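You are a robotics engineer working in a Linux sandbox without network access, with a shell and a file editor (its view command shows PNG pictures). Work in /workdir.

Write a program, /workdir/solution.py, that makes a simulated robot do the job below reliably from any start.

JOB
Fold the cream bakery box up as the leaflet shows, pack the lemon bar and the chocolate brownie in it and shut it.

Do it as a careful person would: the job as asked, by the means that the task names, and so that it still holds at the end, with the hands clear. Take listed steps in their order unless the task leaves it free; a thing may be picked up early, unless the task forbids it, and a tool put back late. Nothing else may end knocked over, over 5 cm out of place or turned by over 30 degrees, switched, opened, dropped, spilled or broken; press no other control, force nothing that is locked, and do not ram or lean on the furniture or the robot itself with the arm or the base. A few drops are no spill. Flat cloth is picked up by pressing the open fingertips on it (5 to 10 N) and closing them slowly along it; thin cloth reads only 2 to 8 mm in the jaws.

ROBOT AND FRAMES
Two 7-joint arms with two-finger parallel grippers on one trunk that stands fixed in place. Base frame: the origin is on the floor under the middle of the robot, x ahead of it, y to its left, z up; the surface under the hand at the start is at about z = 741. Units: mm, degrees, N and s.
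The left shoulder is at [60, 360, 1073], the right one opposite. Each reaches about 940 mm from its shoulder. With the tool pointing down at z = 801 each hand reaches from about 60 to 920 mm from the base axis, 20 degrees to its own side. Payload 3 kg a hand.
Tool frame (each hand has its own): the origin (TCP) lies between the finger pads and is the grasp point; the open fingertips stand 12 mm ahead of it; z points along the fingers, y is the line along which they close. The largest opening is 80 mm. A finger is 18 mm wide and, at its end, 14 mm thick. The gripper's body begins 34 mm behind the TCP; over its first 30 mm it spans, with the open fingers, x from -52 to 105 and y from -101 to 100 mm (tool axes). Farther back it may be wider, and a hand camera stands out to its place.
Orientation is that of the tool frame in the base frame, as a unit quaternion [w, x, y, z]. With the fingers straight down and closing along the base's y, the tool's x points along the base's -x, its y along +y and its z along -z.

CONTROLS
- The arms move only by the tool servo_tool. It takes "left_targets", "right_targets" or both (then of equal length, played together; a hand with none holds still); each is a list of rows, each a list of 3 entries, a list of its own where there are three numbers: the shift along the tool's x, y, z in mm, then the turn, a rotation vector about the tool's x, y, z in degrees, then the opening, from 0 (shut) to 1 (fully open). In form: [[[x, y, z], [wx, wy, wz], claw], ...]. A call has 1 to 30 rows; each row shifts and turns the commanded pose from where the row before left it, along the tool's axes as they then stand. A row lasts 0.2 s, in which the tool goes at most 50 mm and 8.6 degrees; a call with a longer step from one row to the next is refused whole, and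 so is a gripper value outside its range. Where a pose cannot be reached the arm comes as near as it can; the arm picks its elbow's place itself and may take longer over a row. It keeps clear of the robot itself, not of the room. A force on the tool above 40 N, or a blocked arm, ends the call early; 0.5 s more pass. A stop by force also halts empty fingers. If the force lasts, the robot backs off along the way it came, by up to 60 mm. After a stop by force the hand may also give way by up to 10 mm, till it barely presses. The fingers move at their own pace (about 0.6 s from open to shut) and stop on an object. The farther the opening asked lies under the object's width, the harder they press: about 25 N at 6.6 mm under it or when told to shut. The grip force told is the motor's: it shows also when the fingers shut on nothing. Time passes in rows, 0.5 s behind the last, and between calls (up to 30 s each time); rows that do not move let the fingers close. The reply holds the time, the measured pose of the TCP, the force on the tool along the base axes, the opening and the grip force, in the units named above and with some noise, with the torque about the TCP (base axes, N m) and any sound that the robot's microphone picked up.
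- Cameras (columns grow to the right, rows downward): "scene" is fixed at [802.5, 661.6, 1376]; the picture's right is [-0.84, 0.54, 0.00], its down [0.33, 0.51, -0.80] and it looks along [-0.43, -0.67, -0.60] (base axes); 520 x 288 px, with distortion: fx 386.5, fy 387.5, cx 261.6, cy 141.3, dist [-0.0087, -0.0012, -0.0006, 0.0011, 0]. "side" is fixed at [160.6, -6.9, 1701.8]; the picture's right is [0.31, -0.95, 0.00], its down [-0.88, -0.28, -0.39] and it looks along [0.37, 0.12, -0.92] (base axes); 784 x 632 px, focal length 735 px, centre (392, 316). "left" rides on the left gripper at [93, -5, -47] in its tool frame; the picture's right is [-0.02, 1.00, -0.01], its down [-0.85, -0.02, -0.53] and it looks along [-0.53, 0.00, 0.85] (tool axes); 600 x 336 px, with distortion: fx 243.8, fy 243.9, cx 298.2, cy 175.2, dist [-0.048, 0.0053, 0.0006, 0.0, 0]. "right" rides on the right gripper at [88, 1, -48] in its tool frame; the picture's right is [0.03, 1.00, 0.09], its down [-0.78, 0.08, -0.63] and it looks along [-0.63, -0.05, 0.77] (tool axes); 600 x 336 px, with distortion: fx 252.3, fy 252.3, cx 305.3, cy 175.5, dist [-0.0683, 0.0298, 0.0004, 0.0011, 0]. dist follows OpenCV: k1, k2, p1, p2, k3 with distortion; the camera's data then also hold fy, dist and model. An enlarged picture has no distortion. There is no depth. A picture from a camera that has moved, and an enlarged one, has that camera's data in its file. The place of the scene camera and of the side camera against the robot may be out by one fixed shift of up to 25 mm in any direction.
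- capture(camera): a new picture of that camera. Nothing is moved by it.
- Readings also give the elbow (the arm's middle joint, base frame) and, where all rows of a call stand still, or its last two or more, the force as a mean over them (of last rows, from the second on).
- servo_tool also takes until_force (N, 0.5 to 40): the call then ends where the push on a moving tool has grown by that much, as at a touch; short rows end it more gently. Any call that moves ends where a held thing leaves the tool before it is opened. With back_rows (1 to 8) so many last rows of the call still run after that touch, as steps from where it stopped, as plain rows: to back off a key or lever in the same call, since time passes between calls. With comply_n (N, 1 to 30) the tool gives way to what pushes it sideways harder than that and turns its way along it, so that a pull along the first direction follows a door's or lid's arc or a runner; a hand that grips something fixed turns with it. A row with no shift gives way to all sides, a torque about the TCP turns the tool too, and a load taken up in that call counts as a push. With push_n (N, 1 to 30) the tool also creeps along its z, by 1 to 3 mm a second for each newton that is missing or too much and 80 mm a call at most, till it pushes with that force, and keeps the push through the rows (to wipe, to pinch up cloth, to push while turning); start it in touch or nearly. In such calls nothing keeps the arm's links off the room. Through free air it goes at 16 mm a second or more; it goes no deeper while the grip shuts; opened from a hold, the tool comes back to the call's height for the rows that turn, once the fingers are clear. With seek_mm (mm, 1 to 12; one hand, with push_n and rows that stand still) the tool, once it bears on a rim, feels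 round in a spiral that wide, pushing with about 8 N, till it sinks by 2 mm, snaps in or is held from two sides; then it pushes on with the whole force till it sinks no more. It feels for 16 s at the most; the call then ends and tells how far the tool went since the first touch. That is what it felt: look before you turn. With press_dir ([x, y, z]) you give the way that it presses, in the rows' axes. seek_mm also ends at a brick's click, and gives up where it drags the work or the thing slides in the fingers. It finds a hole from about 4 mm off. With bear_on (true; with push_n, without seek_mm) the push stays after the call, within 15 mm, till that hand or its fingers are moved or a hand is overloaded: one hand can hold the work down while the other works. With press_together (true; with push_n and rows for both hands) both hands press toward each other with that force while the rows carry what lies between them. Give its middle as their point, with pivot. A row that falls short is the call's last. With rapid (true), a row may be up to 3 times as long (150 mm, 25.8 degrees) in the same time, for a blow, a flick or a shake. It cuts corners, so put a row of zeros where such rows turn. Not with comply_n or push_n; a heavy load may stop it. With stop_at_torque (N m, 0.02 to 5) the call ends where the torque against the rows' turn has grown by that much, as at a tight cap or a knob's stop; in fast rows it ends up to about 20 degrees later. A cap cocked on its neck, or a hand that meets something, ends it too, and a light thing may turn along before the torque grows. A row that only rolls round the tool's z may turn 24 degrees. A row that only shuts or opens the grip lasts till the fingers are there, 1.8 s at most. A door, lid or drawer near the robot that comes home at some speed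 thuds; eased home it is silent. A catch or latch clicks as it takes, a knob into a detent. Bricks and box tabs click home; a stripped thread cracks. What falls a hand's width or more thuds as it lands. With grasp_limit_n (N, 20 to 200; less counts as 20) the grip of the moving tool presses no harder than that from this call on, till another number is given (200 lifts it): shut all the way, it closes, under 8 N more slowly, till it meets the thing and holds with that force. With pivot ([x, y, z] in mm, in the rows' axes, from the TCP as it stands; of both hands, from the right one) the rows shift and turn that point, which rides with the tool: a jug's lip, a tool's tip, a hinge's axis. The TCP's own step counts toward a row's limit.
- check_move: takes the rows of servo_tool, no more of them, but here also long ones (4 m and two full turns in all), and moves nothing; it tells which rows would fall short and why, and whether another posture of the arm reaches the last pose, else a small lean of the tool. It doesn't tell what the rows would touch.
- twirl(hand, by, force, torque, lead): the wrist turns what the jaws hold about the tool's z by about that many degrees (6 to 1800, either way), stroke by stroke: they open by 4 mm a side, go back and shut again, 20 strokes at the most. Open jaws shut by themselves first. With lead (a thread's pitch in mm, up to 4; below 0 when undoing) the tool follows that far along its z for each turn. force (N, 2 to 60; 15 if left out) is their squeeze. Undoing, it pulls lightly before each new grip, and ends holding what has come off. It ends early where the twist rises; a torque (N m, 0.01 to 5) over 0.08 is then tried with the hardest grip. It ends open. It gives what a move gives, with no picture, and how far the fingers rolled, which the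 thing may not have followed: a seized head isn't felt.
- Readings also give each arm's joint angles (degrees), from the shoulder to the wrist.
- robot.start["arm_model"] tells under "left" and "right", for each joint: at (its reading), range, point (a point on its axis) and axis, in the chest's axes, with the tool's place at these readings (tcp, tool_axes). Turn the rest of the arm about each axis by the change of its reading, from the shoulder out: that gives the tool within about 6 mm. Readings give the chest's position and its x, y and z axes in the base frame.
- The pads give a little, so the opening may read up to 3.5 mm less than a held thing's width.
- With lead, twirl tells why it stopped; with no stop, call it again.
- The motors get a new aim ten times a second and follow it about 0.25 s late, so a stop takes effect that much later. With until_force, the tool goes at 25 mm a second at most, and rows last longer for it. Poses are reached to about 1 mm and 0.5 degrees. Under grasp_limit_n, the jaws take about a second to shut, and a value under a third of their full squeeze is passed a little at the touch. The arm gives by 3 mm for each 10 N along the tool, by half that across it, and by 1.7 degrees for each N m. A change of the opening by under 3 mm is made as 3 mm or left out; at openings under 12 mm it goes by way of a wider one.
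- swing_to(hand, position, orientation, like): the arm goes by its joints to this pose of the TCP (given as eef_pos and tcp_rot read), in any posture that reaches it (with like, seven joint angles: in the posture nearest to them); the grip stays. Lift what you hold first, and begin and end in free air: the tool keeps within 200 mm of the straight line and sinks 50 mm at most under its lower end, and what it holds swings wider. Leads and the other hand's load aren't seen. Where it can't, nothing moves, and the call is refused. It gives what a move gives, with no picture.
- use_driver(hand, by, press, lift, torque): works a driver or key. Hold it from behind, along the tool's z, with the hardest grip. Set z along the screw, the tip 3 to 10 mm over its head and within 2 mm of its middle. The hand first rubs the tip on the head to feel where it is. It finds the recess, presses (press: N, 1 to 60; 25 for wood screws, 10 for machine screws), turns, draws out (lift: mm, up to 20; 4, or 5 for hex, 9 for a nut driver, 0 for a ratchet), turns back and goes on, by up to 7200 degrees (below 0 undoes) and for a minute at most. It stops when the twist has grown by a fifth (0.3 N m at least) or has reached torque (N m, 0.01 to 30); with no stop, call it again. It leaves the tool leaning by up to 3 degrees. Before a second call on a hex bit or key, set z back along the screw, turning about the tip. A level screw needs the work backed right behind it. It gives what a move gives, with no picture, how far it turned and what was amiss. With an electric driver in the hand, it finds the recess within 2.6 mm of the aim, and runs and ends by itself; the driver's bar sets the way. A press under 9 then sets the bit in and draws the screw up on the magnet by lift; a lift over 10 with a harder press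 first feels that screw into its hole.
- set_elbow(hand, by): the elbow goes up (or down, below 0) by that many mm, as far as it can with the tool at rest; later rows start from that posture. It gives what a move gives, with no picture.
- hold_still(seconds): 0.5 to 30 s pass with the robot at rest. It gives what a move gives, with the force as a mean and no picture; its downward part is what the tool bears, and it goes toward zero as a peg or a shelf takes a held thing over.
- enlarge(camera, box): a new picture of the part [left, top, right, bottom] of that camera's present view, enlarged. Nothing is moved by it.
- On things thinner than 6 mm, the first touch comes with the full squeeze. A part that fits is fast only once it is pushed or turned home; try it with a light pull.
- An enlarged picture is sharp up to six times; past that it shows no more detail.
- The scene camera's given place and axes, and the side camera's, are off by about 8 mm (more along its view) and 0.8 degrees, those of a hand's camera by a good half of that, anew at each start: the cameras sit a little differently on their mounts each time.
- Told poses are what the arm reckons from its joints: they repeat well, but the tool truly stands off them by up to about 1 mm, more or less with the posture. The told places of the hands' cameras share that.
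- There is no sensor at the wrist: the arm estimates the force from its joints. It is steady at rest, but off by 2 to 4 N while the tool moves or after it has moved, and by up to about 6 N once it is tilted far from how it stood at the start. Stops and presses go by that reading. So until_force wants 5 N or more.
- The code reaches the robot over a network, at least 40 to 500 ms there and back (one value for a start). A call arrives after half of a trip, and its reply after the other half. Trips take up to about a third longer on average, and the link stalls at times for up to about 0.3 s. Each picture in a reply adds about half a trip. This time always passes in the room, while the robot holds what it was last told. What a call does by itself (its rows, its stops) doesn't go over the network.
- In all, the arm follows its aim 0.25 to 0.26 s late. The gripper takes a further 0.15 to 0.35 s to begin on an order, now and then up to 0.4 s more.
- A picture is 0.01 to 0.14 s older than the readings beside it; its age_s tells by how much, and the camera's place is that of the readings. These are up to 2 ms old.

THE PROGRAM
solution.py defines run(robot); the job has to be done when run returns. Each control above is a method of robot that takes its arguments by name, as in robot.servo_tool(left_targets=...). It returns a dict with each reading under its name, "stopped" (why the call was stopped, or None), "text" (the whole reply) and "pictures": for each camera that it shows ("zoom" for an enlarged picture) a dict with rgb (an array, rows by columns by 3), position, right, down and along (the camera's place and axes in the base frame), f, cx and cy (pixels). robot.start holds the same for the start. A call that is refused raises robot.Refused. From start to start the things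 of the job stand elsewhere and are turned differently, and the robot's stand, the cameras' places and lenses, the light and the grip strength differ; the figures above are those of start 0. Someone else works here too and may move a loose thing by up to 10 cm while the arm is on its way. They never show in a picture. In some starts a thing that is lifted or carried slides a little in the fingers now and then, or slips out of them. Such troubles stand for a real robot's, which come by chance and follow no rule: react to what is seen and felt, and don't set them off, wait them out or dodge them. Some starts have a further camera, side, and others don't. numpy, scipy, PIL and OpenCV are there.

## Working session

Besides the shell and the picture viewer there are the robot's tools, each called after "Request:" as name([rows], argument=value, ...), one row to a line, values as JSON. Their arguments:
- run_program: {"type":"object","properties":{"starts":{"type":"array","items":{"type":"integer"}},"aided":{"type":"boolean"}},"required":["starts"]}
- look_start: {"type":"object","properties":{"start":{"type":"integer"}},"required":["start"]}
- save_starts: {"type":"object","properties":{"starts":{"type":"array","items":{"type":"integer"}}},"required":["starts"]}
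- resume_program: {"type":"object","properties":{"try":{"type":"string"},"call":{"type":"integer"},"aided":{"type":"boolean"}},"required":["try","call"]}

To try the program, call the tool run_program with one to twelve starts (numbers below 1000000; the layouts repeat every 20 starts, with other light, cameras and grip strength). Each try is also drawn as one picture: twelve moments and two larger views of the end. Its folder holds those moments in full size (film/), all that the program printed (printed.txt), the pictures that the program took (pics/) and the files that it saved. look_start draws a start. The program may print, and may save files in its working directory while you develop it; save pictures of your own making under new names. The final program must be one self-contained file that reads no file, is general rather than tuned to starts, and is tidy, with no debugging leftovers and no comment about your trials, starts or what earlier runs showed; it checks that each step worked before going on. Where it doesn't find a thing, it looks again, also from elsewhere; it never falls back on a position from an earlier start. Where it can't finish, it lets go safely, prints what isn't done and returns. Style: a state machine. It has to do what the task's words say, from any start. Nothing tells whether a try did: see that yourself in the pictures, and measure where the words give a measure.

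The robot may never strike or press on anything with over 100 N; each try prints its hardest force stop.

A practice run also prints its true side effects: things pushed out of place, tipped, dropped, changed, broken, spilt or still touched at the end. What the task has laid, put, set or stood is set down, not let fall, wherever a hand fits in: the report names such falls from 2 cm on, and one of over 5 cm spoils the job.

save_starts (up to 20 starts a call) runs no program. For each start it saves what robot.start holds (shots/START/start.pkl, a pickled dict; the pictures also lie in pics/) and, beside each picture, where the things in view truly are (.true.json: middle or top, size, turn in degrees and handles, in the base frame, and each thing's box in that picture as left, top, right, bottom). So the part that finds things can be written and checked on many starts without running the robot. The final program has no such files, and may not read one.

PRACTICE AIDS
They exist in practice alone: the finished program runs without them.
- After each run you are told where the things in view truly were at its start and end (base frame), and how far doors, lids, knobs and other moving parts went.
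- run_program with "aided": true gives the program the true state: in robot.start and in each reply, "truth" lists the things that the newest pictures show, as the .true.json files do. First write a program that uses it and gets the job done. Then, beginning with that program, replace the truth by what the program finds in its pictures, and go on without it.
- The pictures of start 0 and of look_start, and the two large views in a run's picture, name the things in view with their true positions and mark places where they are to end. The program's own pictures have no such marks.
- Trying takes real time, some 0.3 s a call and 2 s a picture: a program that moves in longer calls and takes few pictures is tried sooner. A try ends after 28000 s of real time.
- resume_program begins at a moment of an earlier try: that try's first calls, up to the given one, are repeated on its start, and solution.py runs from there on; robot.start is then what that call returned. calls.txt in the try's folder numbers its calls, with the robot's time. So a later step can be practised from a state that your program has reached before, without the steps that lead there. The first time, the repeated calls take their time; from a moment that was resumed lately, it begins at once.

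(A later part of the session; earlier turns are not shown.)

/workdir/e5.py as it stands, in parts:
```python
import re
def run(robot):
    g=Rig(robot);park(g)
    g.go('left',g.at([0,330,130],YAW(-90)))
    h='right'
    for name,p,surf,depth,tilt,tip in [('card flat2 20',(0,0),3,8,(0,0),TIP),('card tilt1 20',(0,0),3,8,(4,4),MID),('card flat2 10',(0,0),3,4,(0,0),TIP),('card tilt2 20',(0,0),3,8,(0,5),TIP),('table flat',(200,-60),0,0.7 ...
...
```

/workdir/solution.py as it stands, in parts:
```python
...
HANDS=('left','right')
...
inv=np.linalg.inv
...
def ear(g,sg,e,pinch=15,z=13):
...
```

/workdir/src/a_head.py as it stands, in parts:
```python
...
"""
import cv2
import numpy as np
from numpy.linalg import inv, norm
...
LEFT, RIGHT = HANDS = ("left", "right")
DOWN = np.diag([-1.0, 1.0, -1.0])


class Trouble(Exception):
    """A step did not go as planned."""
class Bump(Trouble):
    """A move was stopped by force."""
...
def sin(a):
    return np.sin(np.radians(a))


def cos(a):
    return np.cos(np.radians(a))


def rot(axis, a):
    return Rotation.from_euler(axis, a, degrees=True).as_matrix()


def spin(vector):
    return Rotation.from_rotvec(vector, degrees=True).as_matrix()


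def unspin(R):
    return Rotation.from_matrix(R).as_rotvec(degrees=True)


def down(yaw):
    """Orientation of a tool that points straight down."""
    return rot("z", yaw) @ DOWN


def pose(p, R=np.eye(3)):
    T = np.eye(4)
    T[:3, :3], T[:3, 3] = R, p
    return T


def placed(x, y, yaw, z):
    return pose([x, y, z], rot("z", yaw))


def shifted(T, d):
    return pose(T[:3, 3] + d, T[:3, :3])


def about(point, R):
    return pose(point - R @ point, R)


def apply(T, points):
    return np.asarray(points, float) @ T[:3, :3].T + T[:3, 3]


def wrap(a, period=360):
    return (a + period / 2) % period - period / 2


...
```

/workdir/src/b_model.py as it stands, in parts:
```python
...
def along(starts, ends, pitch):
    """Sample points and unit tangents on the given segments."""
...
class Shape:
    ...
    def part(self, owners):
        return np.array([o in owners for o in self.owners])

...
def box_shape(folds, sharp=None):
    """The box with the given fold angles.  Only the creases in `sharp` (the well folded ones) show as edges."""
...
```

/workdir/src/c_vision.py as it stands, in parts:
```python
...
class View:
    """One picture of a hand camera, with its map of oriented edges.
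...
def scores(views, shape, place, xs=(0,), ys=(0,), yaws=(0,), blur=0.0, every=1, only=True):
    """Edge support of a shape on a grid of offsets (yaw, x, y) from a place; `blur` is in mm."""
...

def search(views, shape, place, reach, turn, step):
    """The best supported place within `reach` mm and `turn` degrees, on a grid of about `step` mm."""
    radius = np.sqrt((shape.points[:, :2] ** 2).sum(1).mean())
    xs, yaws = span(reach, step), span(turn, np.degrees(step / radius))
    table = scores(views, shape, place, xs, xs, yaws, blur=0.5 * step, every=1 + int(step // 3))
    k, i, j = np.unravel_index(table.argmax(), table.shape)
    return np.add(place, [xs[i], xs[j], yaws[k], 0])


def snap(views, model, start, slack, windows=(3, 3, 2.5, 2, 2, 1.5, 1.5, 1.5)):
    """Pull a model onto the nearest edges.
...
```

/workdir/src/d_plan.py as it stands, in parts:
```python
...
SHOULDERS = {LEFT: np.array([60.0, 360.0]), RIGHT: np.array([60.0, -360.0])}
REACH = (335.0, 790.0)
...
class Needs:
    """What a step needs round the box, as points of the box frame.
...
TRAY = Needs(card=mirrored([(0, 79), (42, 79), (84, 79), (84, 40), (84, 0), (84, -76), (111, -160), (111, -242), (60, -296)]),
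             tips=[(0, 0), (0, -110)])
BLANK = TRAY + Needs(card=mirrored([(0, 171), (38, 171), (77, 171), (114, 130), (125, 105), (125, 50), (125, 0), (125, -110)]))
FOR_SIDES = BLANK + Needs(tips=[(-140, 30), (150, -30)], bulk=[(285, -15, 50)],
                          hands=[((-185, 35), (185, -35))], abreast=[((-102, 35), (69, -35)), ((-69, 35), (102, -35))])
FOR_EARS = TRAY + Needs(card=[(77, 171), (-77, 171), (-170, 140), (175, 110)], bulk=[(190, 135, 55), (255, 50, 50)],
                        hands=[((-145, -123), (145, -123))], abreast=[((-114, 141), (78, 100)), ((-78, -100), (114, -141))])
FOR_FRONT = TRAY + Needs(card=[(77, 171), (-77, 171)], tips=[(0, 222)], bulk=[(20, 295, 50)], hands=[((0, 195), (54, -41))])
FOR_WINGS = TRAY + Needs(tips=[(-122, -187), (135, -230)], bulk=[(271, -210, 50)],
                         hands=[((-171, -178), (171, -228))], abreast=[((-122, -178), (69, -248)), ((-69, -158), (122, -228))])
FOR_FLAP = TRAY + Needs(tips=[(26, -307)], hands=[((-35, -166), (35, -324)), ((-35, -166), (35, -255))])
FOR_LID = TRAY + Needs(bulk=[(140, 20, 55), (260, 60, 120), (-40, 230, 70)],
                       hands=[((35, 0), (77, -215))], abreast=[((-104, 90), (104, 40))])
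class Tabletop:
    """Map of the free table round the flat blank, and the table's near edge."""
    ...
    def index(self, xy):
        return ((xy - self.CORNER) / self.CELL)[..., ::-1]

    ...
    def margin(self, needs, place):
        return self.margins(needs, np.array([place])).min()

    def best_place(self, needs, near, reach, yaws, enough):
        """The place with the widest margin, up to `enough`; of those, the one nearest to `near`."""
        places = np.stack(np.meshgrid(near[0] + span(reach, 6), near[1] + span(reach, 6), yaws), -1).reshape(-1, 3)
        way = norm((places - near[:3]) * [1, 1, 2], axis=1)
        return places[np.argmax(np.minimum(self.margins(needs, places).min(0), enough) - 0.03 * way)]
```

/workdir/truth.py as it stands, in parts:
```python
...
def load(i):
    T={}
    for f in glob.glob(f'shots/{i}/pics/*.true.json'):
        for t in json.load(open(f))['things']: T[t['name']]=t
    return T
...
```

View /workdir/v/b.png

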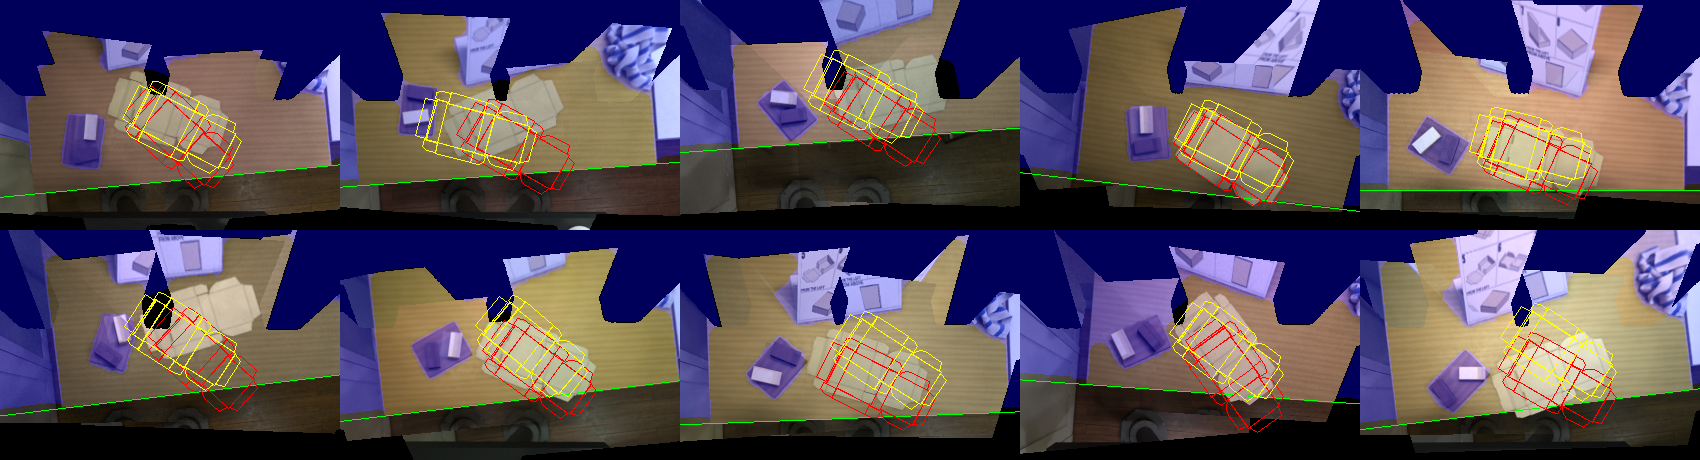

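```bash
cd /workdir && cat > src/e_arms.py <<'E'
# ------------------------------------------------------------------ the arms

def forward(model, joints):
    """Tool pose, joint points and joint axes in the chest's axes."""
    T, points, axes = np.eye(4), [], []
    for point, axis, angle in zip(np.array(model["point"]), np.array(model["axis"]), joints - model["at"]):
        points.append(apply(T, point))
        axes.append(T[:3, :3] @ axis)
        T = T @ about(point, spin(axis * angle))
    return T @ pose(model["tcp"], np.array(model["tool_axes"]).T), np.array(points), np.array(axes)


def swivelled(model, joints, swivel):
    """Joint angles for the same tool pose with the third joint as near to `swivel` as it will go."""
    joints, free, (low, high) = np.array(joints, float), [0, 1, 3, 4, 5, 6], np.array(model["range"]).T
    goal = forward(model, joints)[0]
    for angle in np.linspace(joints[2], swivel, 10)[1:]:
        q = np.r_[joints[:2], angle, joints[3:]]
        for _ in range(8):
            T, points, axes = forward(model, q)
            miss = np.r_[(goal - T)[:3, 3] / 300, np.radians(unspin(goal[:3, :3] @ T[:3, :3].T))]
            J = np.r_[np.cross(axes, T[:3, 3] - points).T / 300, axes.T][:, free]
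            q[free] += np.degrees(np.linalg.solve(J.T @ J + 1e-4 * np.eye(6), J.T @ miss)).clip(-20, 20)
            q = q.clip(low + 1, high - 1)
        if abs(miss).max() > 2e-3:
            break
        joints = q
    return joints


class Arms:
    """Keeps each hand's commanded pose and plays waypoints: poses, or pairs of a pose and an opening."""

    def __init__(self, robot):
        self.robot, self.reading, self.model = robot, robot.start, robot.start["arm_model"]
        self.opening = {hand: min(80.0, self.width(hand)) for hand in HANDS}
        self.mounts = {hand: np.zeros(6) for hand in HANDS}
        self.aim = {}
        self.resync(*HANDS)

    def measured(self, hand):
        return pose(self.reading[hand + "_eef_pos"], Rotation.from_quat(np.roll(self.reading[hand + "_tcp_rot"], -1)).as_matrix())

    def width(self, hand):
        return self.reading[hand + "_grip_width"]

    def squeeze(self, hand):
        return self.reading[hand + "_gripper_force"]

    def lag(self, hand):
        """How far the hand is held off its aim; it shows contact more finely than the force does."""
        return (self.measured(hand) - self.aim[hand])[:3, 3]

    def resync(self, *hands):
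        self.aim.update({hand: self.measured(hand) for hand in hands})

    def wait(self, seconds):
        self.reading = self.robot.hold_still(seconds=seconds)

    def view(self, hand):
        picture = self.robot.capture(camera=hand)["pictures"][hand]
        return View(picture, hand, self.measured(hand), self.width(hand), self.mounts)

    def path(self, hand, waypoints, opening, step, turn):
        A, before, path = self.aim[hand], self.opening[hand] if opening is None else opening, []
        for waypoint in waypoints:
            B, after = waypoint if isinstance(waypoint, tuple) else (waypoint, before)
            shift, twist = (B - A)[:3, 3], unspin(A[:3, :3].T @ B[:3, :3])
            rows = int(np.ceil(max(1, norm(shift) / step, norm(twist) / turn)))
            path += [(pose(A[:3, 3] + s * shift, A[:3, :3] @ spin(s * twist)), before + s * (after - before))
                     for s in np.linspace(0, 1, rows + 1)[1:]]
            A, before = B, after
        return path

    def row(self, hand, T, opening):
        change = inv(self.aim[hand]) @ T
        shift, twist = change[:3, 3].round(1), unspin(change[:3, :3]).round(1)
        self.aim[hand], self.opening[hand] = self.aim[hand] @ pose(shift, spin(twist)), opening
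        return [shift.tolist(), twist.tolist(), float(np.clip(opening / 80, 0, 1))]

    def move(self, waypoints, opening=None, step=30, turn=7, **options):
        """Play the waypoints of one or both hands; `step` and `turn` are the most per row."""
        paths = {hand: self.path(hand, points, opening, step, turn) for hand, points in waypoints.items()}
        done, length = 0, max(map(len, paths.values()))
        while done < length:
            rows = range(done, min(length, done + 30))
            targets = {hand + "_targets": [self.row(hand, *path[min(i, len(path) - 1)]) for i in rows]
                       for hand, path in paths.items()}
            self.reading = self.robot.servo_tool(**targets, **options)
            why, done = self.reading["stopped"], rows.stop
            if why:
                self.resync(*HANDS)
                if "left the tool" not in why:
                    raise Bump("a hand met something")
                done = rows.start + int((re.findall(r"row (\d+)", why) or [len(rows)])[0])
            elif any(norm(self.lag(h)) > 14 or norm(unspin((inv(self.aim[h]) @ self.measured(h))[:3, :3])) > 5 for h in paths):
                self.resync(*paths)
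                raise Trouble("a hand fell short of its aim")

    def go(self, hand, *waypoints, **options):
        self.move({hand: waypoints}, **options)

    def grip(self, hand, opening):
        self.go(hand, self.aim[hand], self.aim[hand], opening=opening)

    def land(self, hand, T):
        """Creep into contact; the first touch of something hard may stop the move."""
        for _ in range(3):
            with suppress(Bump):
                return self.go(hand, T, step=0.7)
        raise Bump("a finger could not get down to its place")

    def rise(self, hand, z, step=20):
        if self.aim[hand][2, 3] < z - 1:
            self.go(hand, shifted(self.aim[hand], [0, 0, z - self.aim[hand][2, 3]]), step=step)

    def spread_elbow(self, hand):
        """The elbows drift inward, where they get in the other arm's way."""
        out = norm(self.aim[hand][:2, 3] - SHOULDERS[hand])
        now = self.reading[hand + "_joint angles"]
        joints = swivelled(self.model[hand], now, 5 if hand == LEFT else np.interp(out, [340, 480], [10, 35]))
        if abs(joints[2] - now[2]) > 8:
            orientation = np.roll(Rotation.from_matrix(self.aim[hand][:3, :3]).as_quat(), 1)
            with suppress(self.robot.Refused):
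                self.reading = self.robot.swing_to(hand=hand, position=self.aim[hand][:3, 3].tolist(),
                                                   orientation=orientation.tolist(), like=joints.tolist())

    def hover(self, **waypoints):
        """Take the hands to places in free air."""
        self.move({hand: [waypoint] for hand, waypoint in waypoints.items()})
        for hand in waypoints:
            self.spread_elbow(hand)
        self.wait(0.5)
        self.resync(*waypoints)


class Stroke:
    """One fingertip at work on one crease: x runs outward from the crease, z up from the table."""

    def __init__(self, arms, hand, frame, R, tip, length):
        self.arms, self.hand, self.frame, self.tip, self.length = arms, hand, frame.copy(), np.array(tip, float), length
        self.R = R @ rot("x", 2 * np.sign(tip[1])) @ rot("y", -1.5)

    def at(self, x, z):
        return pose(apply(self.frame, [x, 0, z]) - self.R @ self.tip, self.R)

    def felt(self):
        return apply(inv(self.frame) @ self.arms.measured(self.hand), self.tip)

    def go(self, *points, step):
        self.arms.go(self.hand, *[self.at(*p) for p in points], step=step)

    def above(self):
        return self.at(self.length + 6, HOVER), 2 * (abs(self.tip[1]) - FINGER)

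    def land(self):
        """Touch the table just beyond the cut edge."""
        self.go((self.length + 6, 20), step=25)
        self.go((self.length + 6, 4), step=6)
        self.arms.land(self.hand, self.at(self.length + 6, -1.5))
        if self.felt()[2] > CARD - 0.8:
            raise Trouble("the finger came down on the card")
        self.frame[2, 3] += self.felt()[2]

    def lift_edge(self):
        """Press on the cut edge, take it up by friction until the crease sets, and slip under it."""
        L, outward = self.length, self.frame[:3, 0]
        self.go((L + 5, -1.2), (L - 4, -1.2), step=1)
        for _ in range(3):
            held_off = self.arms.lag(self.hand) @ outward
            if held_off > 2:
                break
            self.arms.go(self.hand, shifted(self.arms.aim[self.hand], outward * (held_off - 4.2)), step=1)
        self.frame[:3, 3] += outward * (self.felt()[0] + 0.5 - L)
        arc = np.linspace(0, 42, 15 if L < 50 else 20)
        self.go(*[(L * cos(a) - 4.5 - 2 * min(1, a / 30), L * sin(a) - 1.2) for a in arc], step=5)
        self.frame[:3, 3] -= outward
        self.go((L * cos(25), L * sin(25) - 3), (L + 3, L * sin(12)), (L + 3, max(1.5, L * sin(10) - 8)), step=8)

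    def bend(self, angle, dwell):
        """Sweep the panel up and over to `angle`, and let it spring back."""
        L, r = self.length, self.length - 6

        def face(a):
            return r * cos(a) + 1.5 * sin(a), 1.5 + r * sin(a) - 1.5 * cos(a)

        self.go(*[(L * cos(a) + 1.5 * sin(a) - np.interp(a, [10, 50], [3, 1]), max(1.5, L * sin(a) - 8))
                  for a in np.linspace(10, 65, 15)], step=5)
        self.go(*map(face, np.linspace(80, angle, 12)), step=2.5)
        self.arms.wait(dwell)
        self.go(*map(face, np.linspace(angle, 95, 8)), (20, r), step=8)


E
python3 - <<'E'
p='/workdir/src/a_head.py';s=open(p).read()
s=s.replace("import cv2\n","import re\nfrom contextlib import suppress\n\nimport cv2\n")
s=s.replace("DOWN = np.diag([-1.0, 1.0, -1.0])\n","""HAND_ON = {-1: LEFT, 1: RIGHT}
DOWN = np.diag([-1.0, 1.0, -1.0])
FINGER = 14.0             # thickness of a fingertip
TIP = (0, 0, 12)          # tool point between the fingertips
OUTER = (0, 54, 12)       # outer edge of one open fingertip
HOVER = 110.0             # height of the fingertips between steps
""")
open(p,'w').write(s)
p='/workdir/src/c_vision.py';s=open(p).read()
s=s.replace("def search(views, shape, place, reach, turn, step):","def search(views, shape, place, reach, turn, step, only=True):").replace("every=1 + int(step // 3))","every=1 + int(step // 2), only=only)")
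open(p,'w').write(s)
p='/workdir/src/d_plan.py';s=open(p).read()
s=s.replace("FOR_LID = TRAY + Needs(bulk","FOR_LID = TRAY + Needs(tips=[(-70, 80), (-60, -60)], bulk")
open(p,'w').write(s)
E
cat > src/f_job.py <<'E'
# ------------------------------------------------------------------ the job

SEEN = 0.45               # least edge support of a thing that counts as found


def family(name):
    """A panel and all that hang on it."""
    return [name] + [n for child, panel in PANELS.items() if panel[0] == name for n in family(child)]


def lid_point(back, lid, s, inward=0.0):
    """(v, z) of the point `s` along the lid from its crease and `inward` off its middle plane."""
    a = back + lid
    return np.array([-76.5 - 42.8 * cos(back) - s * cos(a) + inward * sin(a), 1.5 + 42.8 * sin(back) + s * sin(a) + inward * cos(a)])


def in_reach(hand, xy, z, R):
    """The tool pose nearest to this one that the arm reaches with ease."""
    out = np.subtract(xy, SHOULDERS[hand])
    return pose([*(SHOULDERS[hand] + out * np.clip(norm(out), REACH[0] + 25, REACH[1] - 10) / norm(out)), z], R)


class Job:
    """The states' work.  Each state checks its result and raises Trouble if it is not there."""

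    def __init__(self, robot):
        self.arms = Arms(robot)
        self.place = None     # x, y, yaw of the box and the table's height
        self.folds = {}       # angle of each crease, as last seen
        self.bent = {}        # how far each crease was last bent over
        self.table = None
        self.bars = {}        # x, y, yaw, z, length, width, height of each bar, as last seen

    # ---- helpers: moving in the box frame

    def at(self, p, R, tip=TIP):
        """Tool pose that puts the tool point `tip` at p, with p and R in the box frame."""
        return placed(*self.place) @ pose(np.subtract(p, R @ tip), R)

    def rise(self, *hands, to=HOVER):
        for hand in hands:
            self.arms.rise(hand, self.place[3] + to + TIP[2])

    def holder(self, p, R, z=HOVER, opening=80, finger=1):
        """Waypoint with one corner of one fingertip over p: a corner slides without chatter."""
        corner = (9, finger * (opening / 2 + FINGER), TIP[2])
        return self.at([*p, z], R @ rot("x", 4 * finger) @ rot("y", -4), corner), opening

    def press(self, hand, depth, surface=CARD):
        """Bring a hovering holder straight down and lean on the card."""
        above = self.arms.aim[hand]
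        self.arms.go(hand, shifted(above, [0, 0, surface + 4 - HOVER]), step=20)
        self.arms.land(hand, shifted(above, [0, 0, surface - depth - HOVER]))

    def stroke(self, hand, crease, offset, yaw, tip, length):
        _, origin, out, _ = PANELS[crease]
        box = placed(*self.place)
        frame = box @ placed(*np.add(origin, offset), np.degrees(np.arctan2(out[1], out[0])), 0)
        return Stroke(self.arms, hand, frame, box[:3, :3] @ down(yaw), tip, length)

    # ---- helpers: looking

    def look(self, *creases, v=0.0):
        """Find the box from above, and measure its folds; those named may stand at any angle."""
        self.rise(*HANDS)
        for height in (190, 330):
            centre = apply(placed(*self.place), [0, v, height])
            self.arms.hover(**{hand: (in_reach(hand, centre[:2] + [40 * s, -130 * s], centre[2], down(90 * s - 45)), 80)
                               for s, hand in HAND_ON.items()})
            if self.fit_box([self.arms.view(hand) for hand in HANDS], creases):
                return
        raise Trouble("the box was not found")

    def fit_box(self, views, creases):
        folds, shape = dict(self.folds), box_shape(self.folds)
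        sure = ~shape.part([name for crease in creases for name in family(crease)])
        places = [search(views, shape, p, 10, 4, 2.5, sure) for p in (self.place, search(views, shape, self.place, 130, 36, 10, sure))]
        place = max(places, key=lambda p: scores(views, shape, p, only=sure).item())
        for crease in creases:
            def support(angle):
                turned = box_shape({**folds, crease: angle}, sharp=())
                return scores(views, turned, place, blur=1.0, only=turned.part([crease])).item()
            folds[crease] = max(np.arange(0, 135, 3.0), key=support)
        moved = [name for name in PANELS if folds.get(name) or folds.get(PANELS[name][0])]
        sharp = [name for name in folds if folds[name] > 40]

        def model(q):
            return box_shape(dict(zip(moved, q[3:])), sharp), placed(*q[:3], place[3])

        q = snap(views, model, [*place[:3], *[folds.get(name, 0) for name in moved]], [4, 4, 2] + [8] * len(moved))
        place = np.r_[q[:3], place[3]]
        if scores(views, model(q)[0], place).item() < SEEN:
            return False
        self.place, self.folds = place, dict(zip(moved, q[3:]))
        return True

    def angle(self, crease):
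        return self.folds.get(crease, 0.0)

    # ---- helpers: sliding the box to where a step has room

    def make_room(self, needs, *later):
        """Slide the box until `needs` are met, where possible to a place that also suits the later steps."""
        for _ in range(4):
            have = self.table.margin(needs, self.place)
            options = [(sum(later[:n], needs), 6 * n) for n in range(len(later) + 1)]
            plans = [(self.table.best_place(all_needs, self.place, 240, np.arange(-66, -9, 3), 35), all_needs, bonus)
                     for all_needs, bonus in options]
            goal = max(plans, key=lambda plan: min(35, self.table.margin(plan[1], plan[0])) + plan[2])[0]
            if have > min(20, self.table.margin(needs, goal) - 8):
                return
            self.slide(goal)
        if self.table.margin(needs, self.place) < -20:
            raise Trouble("there is no room to work")

    def slide(self, goal):
        """Press on the box with one finger of each hand and draw it along."""
        flat = self.angle("front") < 10
        spots = {LEFT: (0, 100 if flat else 45), RIGHT: (0, -112)}
        outline = BLANK if self.angle("front") < 70 else TRAY
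        way = (goal - self.place[:3]) * [1.03, 1.03, 1.1]
        places = [self.table.best_place(outline, p, 48, [p[2]], 8) for p in self.place[:3] + np.linspace(0, way, 9)[1:]]
        self.arms.hover(**{hand: self.holder(spots[hand], down(90 * s + (goal[2] - self.place[2]) * (1 if flat else 0.5)))
                           for s, hand in HAND_ON.items()})
        for hand in HANDS:
            self.press(hand, 4.5)
        self.arms.move({hand: [shifted(self.arms.aim[hand], apply(placed(*p, self.place[3]) - placed(*self.place), [*spots[hand], 0]))
                               for p in places] for hand in HANDS}, step=3)
        self.place = np.r_[goal, self.place[3]]
        self.look(v=-40)

    # ---- states

    def survey(self):
        """Find the blank, feel the table's height, correct the hand cameras and map the table."""
        arms, blank, views = self.arms, box_shape({}), []
        for tilt in (22, 0):
            arms.hover(**{hand: (pose([450, -40 - 210 * s, 1130], rot("y", tilt) @ DOWN), 80) for s, hand in HAND_ON.items()})
            views += [arms.view(hand) for hand in HANDS]
        place = search(views, blank, search(views, blank, [550, -120, -15, 741], 260, 70, 10), 12, 5, 3)
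        self.place = snap(views, lambda q: (blank, placed(*q)), place, [10, 10, 3, 10])
        if scores(views, blank, self.place, blur=4).item() < SEEN:
            raise Trouble("the flat box was not found")
        centre = apply(placed(*self.place), [0, -60, 270])
        for yaw in (80, 170):
            arms.hover(**{hand: in_reach(hand, centre[:2] - [0, 140 * s], centre[2], down(s * yaw)) for s, hand in HAND_ON.items()})
            views += [arms.view(hand) for hand in HANDS]
        self.feel_table()

        def model(q):
            arms.mounts.update(left=q[3:9], right=q[9:])
            return blank, placed(*q[:3], self.place[3])

        start, slack = np.r_[self.place[:3], np.zeros(12)], [10, 10, 2] + [5, 5, 6, 0.6, 0.6, 0.6] * 2
        self.place[:3] = snap(views, model, start, slack, (7, 7, 6, 6, 5, 5, 4, 4, 3, 3, 2, 2, 1.5, 1.5, 1.5))[:3]
        if min(scores([view], blank, self.place).item() for view in views[4:]) < SEEN:
            raise Trouble("the cameras disagree about the box")
        self.table = Tabletop(views, self.place)
        self.look(v=-40)

    def feel_table(self):
        self.arms.hover(left=shifted(self.arms.aim[LEFT], [0, 60, 0]), right=self.holder((0, -30), down(45 - self.place[2]))[0])
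        above = self.arms.aim[RIGHT]
        self.arms.go(RIGHT, shifted(above, [0, 0, 22 - HOVER]), step=15)
        for _ in range(14):
            self.arms.land(RIGHT, shifted(self.arms.aim[RIGHT], [0, 0, -3.5]))
            if self.arms.lag(RIGHT)[2] > 1.5:
                self.place[3] += self.arms.measured(RIGHT)[2, 3] - above[2, 3] + HOVER - CARD
                return self.rise(RIGHT)
        raise Trouble("the table was not felt")

    def fold(self, crease, stroke, holder, rest, over, dwell):
        """Stand a panel up while the other hand holds its parent down.  It springs back to about `rest`."""
        other = HANDS[stroke.hand == LEFT]
        if crease in self.bent and self.angle(crease) > 0.6 * rest:
            over = self.bent[crease] + min(20, (rest - self.angle(crease)) / 0.6)
        self.arms.hover(**{stroke.hand: stroke.above(), other: holder})
        stroke.land()
        self.press(other, 9)
        if self.angle(crease) < 12:
            stroke.lift_edge()
        self.bent[crease] = min(over, 176)
        stroke.bend(self.bent[crease], dwell)
        self.rise(stroke.hand, other)
        self.folds[crease] = rest

    def fold_side(self, s):
        self.make_room(FOR_SIDES, FOR_EARS + FOR_FRONT)
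        stroke = self.stroke(HAND_ON[s], ("side", s), (0, -35 * s), 90 * s, OUTER, 43.1)
        self.fold(("side", s), stroke, self.holder((-15 * s, 44 * s), down(-90 * s)), rest=88, over=156, dwell=10)
        self.folds.update({("ear", s, e): -20 for e in (-1, 1)})
        self.look(("side", s))
        if self.angle(("side", s)) < 81:
            raise Trouble("the side does not stand")

    def fold_ear(self, s, e):
        """Sweep the ear inward with the inner finger, then pinch it against the side to set the crease."""
        self.make_room(FOR_EARS, FOR_FRONT)
        arms, hand, other, r = self.arms, HAND_ON[s], HAND_ON[-s], 47 if e > 0 else 41

        def finger(x, y, opening, z=13, lean=0, swing=0):
            """x, y: from the ear's crease to the finger's leading corner, inward and toward the ear."""
            R = rot("z", -swing * (s == e == 1)) @ rot("y", s * lean) @ down(90 * s)
            return self.at([s * (81.5 - x), e * (73.5 + y), z], R, (9 * s * e, opening / 2 + FINGER, TIP[2])), opening

        def sweep(a, *rest):
            return finger(r * sin(a), r * cos(a) + 1.5 * sin(a), *rest)

        hold = (-60 * s, 150 * s) if s == e else (-35 * s, 54 * s)
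        arms.hover(**{hand: finger(-34, r - 5, 30, HOVER, 9, 40), other: self.holder(hold, down(-90 * s))})
        self.press(other, 8)
        arms.go(hand, finger(-34, r - 5, 30, 15, 9, 40), step=20)
        arms.go(hand, finger(-11, r, 30, 15, 9, 35), *[sweep(a, 30, 15 + a / 15, 9, 27 - 0.6 * a) for a in (0, 15, 30, 45)], step=6)
        arms.go(hand, *[sweep(a, 60, 16) for a in (60, 75, 90)], finger(41, -15, 60), finger(41, -20, 40), step=4.5)
        arms.go(hand, finger(41, -20, 40), finger(34, -33, 24), finger(27.5, -38, 15), step=2.5)
        arms.go(hand, finger(41, -15, 55), finger(41, 15, 60), finger(41, 15, 60, HOVER), step=15)
        self.folds["ear", s, e] = 86
        self.look(("ear", s, e))
        if self.angle(("ear", s, e)) < 72:
            raise Trouble("the ear does not stay in")

    def fold_front(self):
        """Crease the knee, stand the front wall up, roll it over the ears and squeeze the tabs into their slots."""
        self.make_room(FOR_FRONT)
        arms, stroke = self.arms, self.stroke(LEFT, "front", (0, 0), 0, (0, -21, 12), 91.5)

        def pad(x, z, opening, tilt, depth=0.0):
            R = stroke.frame[:3, :3] @ rot("y", tilt) @ down(-90)
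            return pose(apply(stroke.frame, [x, 0, z]) - R @ [0, -opening / 2 - depth, TIP[2]], R), opening

        def inner_wall(front, knee, r):
            a = front + knee
            return np.array([43.5 * cos(front) + r * cos(a) + 1.5 * sin(a) - 1, 1.5 + 43.5 * sin(front) + r * sin(a) - 1.5 * cos(a)])

        arms.hover(left=stroke.above(), right=self.holder((0, -50), down(90)))
        stroke.land()
        self.press(RIGHT, 9)
        stroke.lift_edge()
        arms.go(LEFT, *[pad(*inner_wall(10 + 8 * t, 5 + 65 * t, 48) - [0, 7], 14, 0, FINGER) for t in np.linspace(0, 1, 12)], step=4)
        arms.go(LEFT, *[pad(*inner_wall(20 + 68 * t, 70, 39), 14 + 30 * t, 18 * t, FINGER) for t in np.linspace(0, 1, 15)], step=3, turn=3)
        arms.go(LEFT, pad(-30, 49, 40, 18), pad(-32, 44, 37, 15), pad(-31, 36, 35, 12), step=2, turn=3)
        self.rise(RIGHT)
        arms.go(RIGHT, self.at([130, -110, HOVER], down(90)))
        arms.go(LEFT, pad(-28, 26, 31, 6), pad(-26, 17, 28, 0), pad(-25, 10, 26, 0), step=2, turn=3)
        arms.go(LEFT, pad(-21, 12, 22, 0), pad(-10.5, 12.5, 12, 0), step=2)
        arms.grip(LEFT, 0)
        for tilt in (-6, 6, -10, 10, 0):
            if arms.width(LEFT) > 11:
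                arms.go(LEFT, pad(-10.5, 12.5, 12, tilt)[0], turn=2)
        squeezed = arms.width(LEFT)
        arms.grip(LEFT, 24)
        self.folds.update(front=89, rim=82, inner=97)
        self.look("front")
        if not 6 < squeezed < 11 or self.angle("front") < 80:
            raise Trouble("the tabs are not in their slots")

    def fold_wing(self, s):
        """The wings are left springy: their pressure on the sides is what holds the lid shut."""
        self.make_room(FOR_WINGS, FOR_FLAP + FOR_LID)
        stroke = self.stroke(HAND_ON[s], ("wing", s), (0, -203 - 25 * s), 90 * s, OUTER, 34.4)
        self.fold(("wing", s), stroke, self.holder((-15 * s, -203 + 54 * s), down(-90 * s)), rest=56, over=108, dwell=0.5)
        self.look(("wing", s), v=-110)
        if self.angle(("wing", s)) < 46:
            raise Trouble("the wing does not stay up")

    def fold_flap(self):
        self.make_room(FOR_FLAP, FOR_LID)
        stroke = self.stroke(RIGHT, "flap", (35, 0), 180, (0, -21, 12), 33.8)
        self.fold("flap", stroke, self.holder((-44, -210), down(0), opening=60, finger=-1), rest=96, over=166, dwell=10)
        self.look("flap", v=-130)
        if self.angle("flap") < 89:
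            raise Trouble("the flap does not stand")

E
cat > src/g_job2.py <<'E'
    def raise_lid(self):
        """Pinch the far wing and swing the lid up about the floor's back crease, which sets that crease."""
        self.make_room(FOR_LID)
        arms = self.arms

        def pinch(back, inward=22.5, u=77):
            return self.at([u, *lid_point(back, 0, 96, inward)], rot("x", 15 - back) @ down(90), (0, 0, 0))

        arms.hover(right=(pinch(0, HOVER, 84), 56), left=self.holder((-55, 81), down(-90)))
        self.press(LEFT, 9, surface=46.5)
        arms.go(RIGHT, pinch(0, u=84), step=10)
        arms.go(RIGHT, (pinch(0), 24), step=1.5)
        arms.grip(RIGHT, 0)
        arms.go(RIGHT, *map(pinch, np.linspace(0, 65, 24)), step=12)
        arms.wait(3)
        arms.go(RIGHT, *map(pinch, np.linspace(65, 28, 8)), step=20)
        arms.grip(RIGHT, 60)
        arms.go(RIGHT, pinch(28, 80))
        self.folds.update(back=26)

    def lower_lid(self):
        """Push the lid over with the right hand's body, then squeeze the wings in and lead them into the tray."""
        arms, opening = self.arms, 26

        def push(back, lid, below=18):
            p = lid_point(back, lid, 143.2 - below, -1.5) if back + lid >= 90 else lid_point(back, lid, 143.2, -1.5) - [0, below]
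            return self.at([108, *p], down(90), (-24, opening / 2 + FINGER, -34))

        def palm(s, lid, u, lean=14, lift=0):
            """The palm lies on the lid's corner, with the inner fingertip at u."""
            corner = lid_point(90, lid, 144.7, -1.5) + [-4, lift]
            contact = (0, opening / 2 + FINGER + (u - 78 + 49 * sin(lean)) / cos(lean), -37)
            return self.at([s * 78, *corner], rot("y", s * lean) @ down(90 * s), contact)

        def palms(*points, step):
            arms.move({hand: [palm(s, *p) for p in points] for s, hand in HAND_ON.items()}, step=step)

        start, behind = push(22, 0), -20 * placed(*self.place)[:3, 1]
        arms.go(RIGHT, shifted(start, [0, 0, 120]), shifted(start, behind + [0, 0, 80]), opening=opening, step=20)
        arms.spread_elbow(RIGHT)
        arms.go(RIGHT, shifted(start, behind), start, step=20)
        arms.go(RIGHT, *[push(*p) for p in ((30, 2), (40, 8), (50, 10), (62, 12), (75, 14), (87, 20), (90, 34))], step=6)
        arms.go(RIGHT, push(90, 36, 0), palm(1, 36, 108, 0), palm(1, 36, 106), step=4, turn=3)
        self.rise(LEFT, to=70)
        arms.go(LEFT, (self.at([-160, 72, 90], down(-90)), opening), palm(-1, 36, 160, lift=6), palm(-1, 36, 106, lift=4), step=15, turn=3)
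        palms((36, 92), (36, 71), step=2)
        palms((44, 71), (52, 71), (60, 71), step=3)
        palms((60, 100), (60, 108, 14, 15), step=4)
        palms((60, 140, 14, 70), step=10)
        self.folds.update({"back": 90, "lid": 61, ("wing", -1): 86, ("wing", 1): 86})
        self.look("lid")

    def shut_lid(self):
        """One finger stands as a shoehorn on the front wall while the other hand presses the lid down."""
        arms = self.arms

        def horn(v, z):
            return self.at([-45, v, z], rot("x", -30) @ down(-90) @ rot("x", 3), (-9, 47, TIP[2]))

        def thumb(lid, lift=0):
            return self.at([30, *lid_point(90, lid, 115, -1.5) + [0, lift]], down(90) @ rot("x", 4) @ rot("y", 2), (-9, 54, TIP[2]))

        arms.go(LEFT, self.at([-110, 110, 150], down(-90), OUTER), horn(100, 66), horn(78, 58), step=15, opening=80)
        arms.go(LEFT, horn(64, 56), step=2)
        arms.land(LEFT, horn(64, 49))
        arms.go(RIGHT, thumb(60, 25), step=15, opening=80)
        arms.go(RIGHT, thumb(68), step=4)
        arms.go(RIGHT, thumb(74), thumb(81), step=2)
        arms.go(LEFT, horn(66, 58), horn(110, 80), self.at([-200, 120, HOVER], down(-90)), step=15)
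        arms.go(RIGHT, thumb(88), thumb(91.5), step=2)
        arms.go(RIGHT, thumb(90, 10), step=2)
        self.folds.update(lid=90)
        self.look("lid")


E
cat > src/h_run.py <<'E'
# ------------------------------------------------------------------ the state machine

STATES = {
    "find the box": (Job.survey,),
    "fold the near side": (Job.fold_side, -1),
    "fold the far side": (Job.fold_side, 1),
    "fold the far front ear": (Job.fold_ear, 1, 1),
    "fold the far back ear": (Job.fold_ear, 1, -1),
    "fold the near front ear": (Job.fold_ear, -1, 1),
    "fold the near back ear": (Job.fold_ear, -1, -1),
    "lock the front wall": (Job.fold_front,),
    "fold the near wing": (Job.fold_wing, -1),
    "fold the far wing": (Job.fold_wing, 1),
    "fold the flap": (Job.fold_flap,),
    "raise the lid": (Job.raise_lid,),
    "lower the lid": (Job.lower_lid,),
    "shut the lid": (Job.shut_lid,),
}
TRIES = 2


def enter(job, state):
    """Do a state's work and return the next state."""
    work, *arguments = STATES[state]
    order = list(STATES) + [None]
    return work(job, *arguments) or order[order.index(state) + 1]


def run(robot):
    job, state, failures = Job(robot), next(iter(STATES)), dict.fromkeys(STATES, 0)
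    while state:
        try:
            state = enter(job, state)
        except (Trouble, robot.Refused) as trouble:
            failures[state] += 1
            print(f"Could not {state}: {trouble}.")
            if failures[state] == TRIES:
                break
            job.rise(*HANDS)
E
cat > harness.py <<'E'


# ---- dev harness
import pickle as _pk, sys as _sys, glob as _glob, time as _time, traceback as _tb
_log=open('log.txt','w')
def log(*a): print(*a,file=_log,flush=True)
np.set_printoptions(precision=1,suppress=True,linewidth=200)
_K={'left side':('side',1),'right side':('side',-1),'left front ear':('ear',1,1),'right front ear':('ear',-1,1),'left back ear':('ear',1,-1),'right back ear':('ear',-1,-1),'front wall':'front','wall top':'rim','inner wall':'inner','back wall':'back','lid':'lid','lid flap':'flap','left lid wing':('wing',1),'right lid wing':('wing',-1)}
_nm=lambda k:k[:2] if isinstance(k,str) else k[0][0]+''.join('+' if x>0 else '-' for x in k[1:])
_fm=lambda v,n=1:','.join(f'{x:.{n}f}' for x in v)
class _Stop(BaseException): pass
class _P:
    def __init__(s,r):
        s._r=r;s.start=dict(r.start);s.Refused=r.Refused;s.n=0;s.job=None;s.truth={};s.now={};s.last={};s.t=r.start['time_s']
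        s.start.setdefault('arm_model',None)
    def tplace(s):
        b=s.truth.get('cream bakery box')
        return None if b is None else np.array([*b['centre'][:2],wrap(b['yaw']+180),b['centre'][2]-1.5])
    def tf(s): return {v:s.truth[k]['now'] for k,v in _K.items() if k in s.truth}
    def __getattr__(s,name):
        def call(**kw):
            r=getattr(s._r,name)(**kw);s.n+=1;s.t=r.get('time_s',s.t)
            s.now={t['name'].replace('cream bakery box ',''):t for t in r.get('truth',[])};s.truth.update(s.now)
            f=_sys._getframe(1);st=[]
            while f.f_code.co_name not in('enter','_run','run'):
                if f.f_code.co_name not in('go','move','<listcomp>'): st.append(f'{f.f_code.co_name}:{f.f_lineno-f.f_code.co_firstlineno}')
                f=f.f_back
            j=s.job;a=j.arms;t=f"{s.n} {name[:5]} {'<'.join(st[:2])}"
            if name=='capture':
                h=kw['camera'];c=dict(r['pictures'][h]);c['rgb']=cv2.imencode('.png',np.asarray(c['rgb']))[1]
                _pk.dump(dict(n=s.n,pic=c,hand=h,tool=a.measured(h),o=a.width(h),truth=dict(s.truth),state=s.state,mounts=dict(a.mounts),place=None if j.place is None else j.place.copy(),folds=dict(j.folds),tplace=s.tplace(),tf=s.tf(),by=st),open('views.pkl','ab'))
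                return r
            a.reading=r;B=inv(placed(*j.place)) if j.place is not None else np.eye(4)
            for h in HANDS:
                if h+'_targets' in kw or kw.get('hand')==h or norm(a.lag(h))>1:
                    t+=f" {h[0].upper()}({_fm((B@a.measured(h))[:3,3],0)}) e({_fm(B[:3,:3]@a.lag(h))}) F({_fm(B[:3,:3]@r[h+'_force'],0)}) w{a.width(h):.1f}/{a.opening[h]:.1f}/{a.squeeze(h):.1f}"
            if name=='hold_still' and a.squeeze(LEFT)>0.2: t+=f" Lw{a.width(LEFT):.1f}/{a.opening[LEFT]:.1f}/{a.squeeze(LEFT):.1f}"
            if name=='swing_to': t+=' j'+_fm(r[kw['hand']+'_joint angles'],0)
            cur={_nm(k):round(v) for k,v in s.tf().items()}
            if s.tplace() is not None: cur['box']=_fm(s.tplace()[:3],0)+f"t{s.truth['cream bakery box']['tilt']}"
            for k in('lemon bar','chocolate brownie'):
                if k in s.truth: b=s.truth[k];cur[k[:3]]=_fm([*b['centre'],b['yaw'],b['tilt']],0)
            t+=' '+' '.join(f'{k}={v}' for k,v in cur.items() if s.last.get(k,0)!=v);s.last=cur
            for l in r['text'].split('\n'):
                if any(w in l for w in('heard','short','could not')): t+=' !'+l[:160]
            if r['stopped']: t+=' !STOP '+r['stopped'][:110]
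            log(t);return r
        return call
_run,_enter,_fit=run,enter,Job.fit_box
def _fitlog(j,views,creases):
    p=j.arms.robot;t=_time.time();ok=_fit(j,views,creases);tp=p.tplace();tf=p.tf()
    log('# fit',ok,_fm(j.place),'' if tp is None else 'err '+_fm(j.place-tp),'s%.2f'%scores(views,box_shape(j.folds),j.place).item(),' '.join(f'{_nm(k)}={v:.0f}'+(f'/{tf[k]:.0f}' if k in tf else '') for k,v in j.folds.items()),'%.1fs'%(_time.time()-t));return ok
Job.fit_box=_fitlog
def enter(job,state):
    p=job.arms.robot;a=job.arms
    if p.job is None:
        p.job=job
        if p.t>0:
            for f in sorted(_glob.glob('/workdir/runs/*/state_*.pkl'))[::-1]:
                if abs(float(f.split('_')[-1][:-4])-p.t)<4:
                    d=_pk.load(open(f,'rb'))
                    if all(np.allclose(d['pos'][h],p.start[h+'_eef_pos'],atol=1) for h in HANDS):
                        tb=Tabletop.__new__(Tabletop);vars(tb).update(d['table']);vars(job).update(d['job'],table=tb);vars(a).update(d['arms']);state=RESUME_STATE or d['state'];p.n=d['n'];p.truth=d['truth'];log('# resumed',f);break
            else: raise _Stop
    p.state=state;log(f'# == {state} (call {p.n}, t {p.t:.0f})')
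    if job.table is not None:
        _pk.dump(dict(n=p.n,state=state,truth=p.truth,pos={h:a.reading[h+'_eef_pos'] for h in HANDS},table={k:v for k,v in vars(job.table).items() if k!='cells'},job={k:v for k,v in vars(job).items() if k not in('arms','table')},arms={k:v for k,v in vars(a).items() if k not in('robot','reading')}),open(f'state_{p.n}_{p.t:.1f}.pkl','wb'))
    if state==STOP_AT:
        EXTRA(job);raise _Stop
    try: return _enter(job,state)
    except Exception as e:
        log('# TROUBLE',repr(e),[f'{f.name}' for f in _tb.extract_tb(e.__traceback__)][2:],a.reading['left_joint angles'],a.reading['right_joint angles']);raise
def run(robot):
    try: _run(_P(robot))
    except _Stop: pass
STOP_AT=RESUME_STATE=None
EXTRA=lambda job:None
E
cat > mk.sh <<'E'
cd /workdir; cat src/*.py harness.py $1 > solution.py; python3 -m py_compile solution.py
E
chmod +x mk.sh
cat > x1.py <<'E'
STOP_AT='fold the near side'
def EXTRA(job):
    job.make_room(FOR_SIDES, FOR_EARS + FOR_FRONT)
    log('# margins',[job.table.margin(n,job.place).round() for n in(FOR_SIDES,FOR_EARS,FOR_FRONT)])
    T=job.arms.robot.truth;c=np.add(T['lemon bar']['centre'],T['chocolate brownie']['centre'])/2
    for yaw in(-180,-90,0):
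        job.arms.hover(left=in_reach(LEFT,c[:2],job.place[3]+190,down(yaw)));job.arms.view(LEFT)
E
./mk.sh x1.py; df -h . | tail -1
```

```text
/dev/vda        252G  1.8G   80G   3% /
```

Request:
run_program(starts=[15], aided=true)

```text
start 15: the program ran to its end; ended at 105 s after 67 calls; force stops 0; side effects: none; picture: runs/055_start15/film.png
truly, at the start (base frame, mm): cream bakery box middle [450.0, -79.0, 733.0], turned 180.0 degrees; lemon bar middle [476.0, 185.0, 755.0], turned -126.0 degrees; cream bakery box inside top [450.0, -81.0, 734.0], turned 180.0 degrees; chocolate brownie middle [375.0, 212.0, 755.0], turned -85.0 degrees; serving board middle [424.0, 183.0, 736.0], turned -105.0 degrees; cream bakery box left lid wing middle [543.0, -273.0, 733.0], turned to 0.0 degrees (shut 90.0, open 0.0); cream bakery box left back ear middle [552.0, -177.0, 733.0], turned to 0.0 degrees (shut 90.0, open 0.0); cream bakery box inner wall middle [450.0, 69.0, 733.0], turned to 0.0 degrees (shut 90.0, open 0.0); cream bakery box lid middle [449.0, -270.0, 733.0], turned to 0.0 degrees (shut 90.0, open 0.0); cream bakery box back wall middle [449.0, -177.0, 733.0], turned to -0.0 degrees (shut 90.0, open 0.0); cream bakery box wall top middle [450.0, 44.0, 733.0], turned to -0.0 degrees (shut 90.0, open 0.0); cream bakery box lid flap middle [449.0, -359.0, 733.0], turned to 0.0 degrees (shut 90.0, open 0.0); cream bakery box left side middle [553.0, -79.0, 733.0], turned to 0.0 degrees (shut 90.0, open 0.0); cream bakery box left front ear middle [553.0, 21.0, 733.0], turned to -0.0 degrees (shut 90.0, open 0.0); cream bakery box front wall middle [450.0, 19.0, 733.0], turned to -0.0 degrees (shut 90.0, open 0.0); cream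 bakery box right lid wing middle [356.0, -273.0, 733.0], turned to 0.0 degrees (shut 90.0, open 0.0)
truly, at the end (base frame, mm): cream bakery box middle [450.0, -119.0, 733.0], turned 155.0 degrees; lemon bar middle [476.0, 185.0, 755.0], turned -126.0 degrees; cream bakery box inside top [449.0, -120.0, 734.0], turned 155.0 degrees; chocolate brownie middle [375.0, 212.0, 755.0], turned -85.0 degrees; serving board middle [424.0, 183.0, 736.0], turned -105.0 degrees; cream bakery box left back ear middle [502.0, -251.0, 733.0], turned to 0.0 degrees (shut 90.0, open 0.0); cream bakery box left lid wing middle [453.0, -334.0, 733.0], turned to 0.0 degrees (shut 90.0, open 0.0); cream bakery box back wall middle [409.0, -208.0, 733.0], turned to -0.0 degrees (shut 90.0, open 0.0); cream bakery box lid middle [370.0, -293.0, 733.0], turned to 0.0 degrees (shut 90.0, open 0.0); cream bakery box left side middle [543.0, -162.0, 733.0], turned to 0.0 degrees (shut 90.0, open 0.0); cream bakery box lid flap middle [332.0, -373.0, 733.0], turned to -0.0 degrees (shut 90.0, open 0.0); cream bakery box right front ear middle [398.0, 15.0, 733.0], turned to 0.0 degrees (shut 90.0, open 0.0); cream bakery box right lid wing middle [284.0, -256.0, 733.0], turned to 0.0 degrees (shut 90.0, open 0.0); cream bakery box right back ear middle [315.0, -164.0, 733.0], turned to 0.0 degrees (shut 90.0, open 0.0); cream bakery box inner wall middle [512.0, 15.0, 733.0], turned to 0.0 degrees (shut 90.0, open 0.0); cream bakery box wall top middle [501.0, -7.0, 733.0], turned to 0.1 degrees (shut 90.0, open 0.0)
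truly, parts that move: cream bakery box left lid wing turns from 90 (shut) to 0 (open) degrees: 0 at the start, 0 to 0 on the way, 0 at the end; cream bakery box left back ear turns from 90 (shut) to 0 (open) degrees: 0 at the start, 0 to 0 on the way, 0 at the end; cream bakery box inner wall turns from 90 (shut) to 0 (open) degrees: 0 at the start, 0 to 0 on the way, 0 at the end; cream bakery box lid turns from 90 (shut) to 0 (open) degrees: 0 at the start, 0 to 0.1 on the way, 0 at the end; cream bakery box back wall turns from 90 (shut) to 0 (open) degrees: -0 at the start, -0 to -0 on the way, -0 at the end; cream bakery box wall top turns from 90 (shut) to 0 (open) degrees: -0 at the start, -0 to 0.1 on the way, 0.1 at the end; cream bakery box lid flap turns from 90 (shut) to 0 (open) degrees: 0 at the start, 0 to 0 on the way, -0 at the end; cream bakery box left side turns from 90 (shut) to 0 (open) degrees: 0 at the start, 0 to 0 on the way, 0 at the end
```

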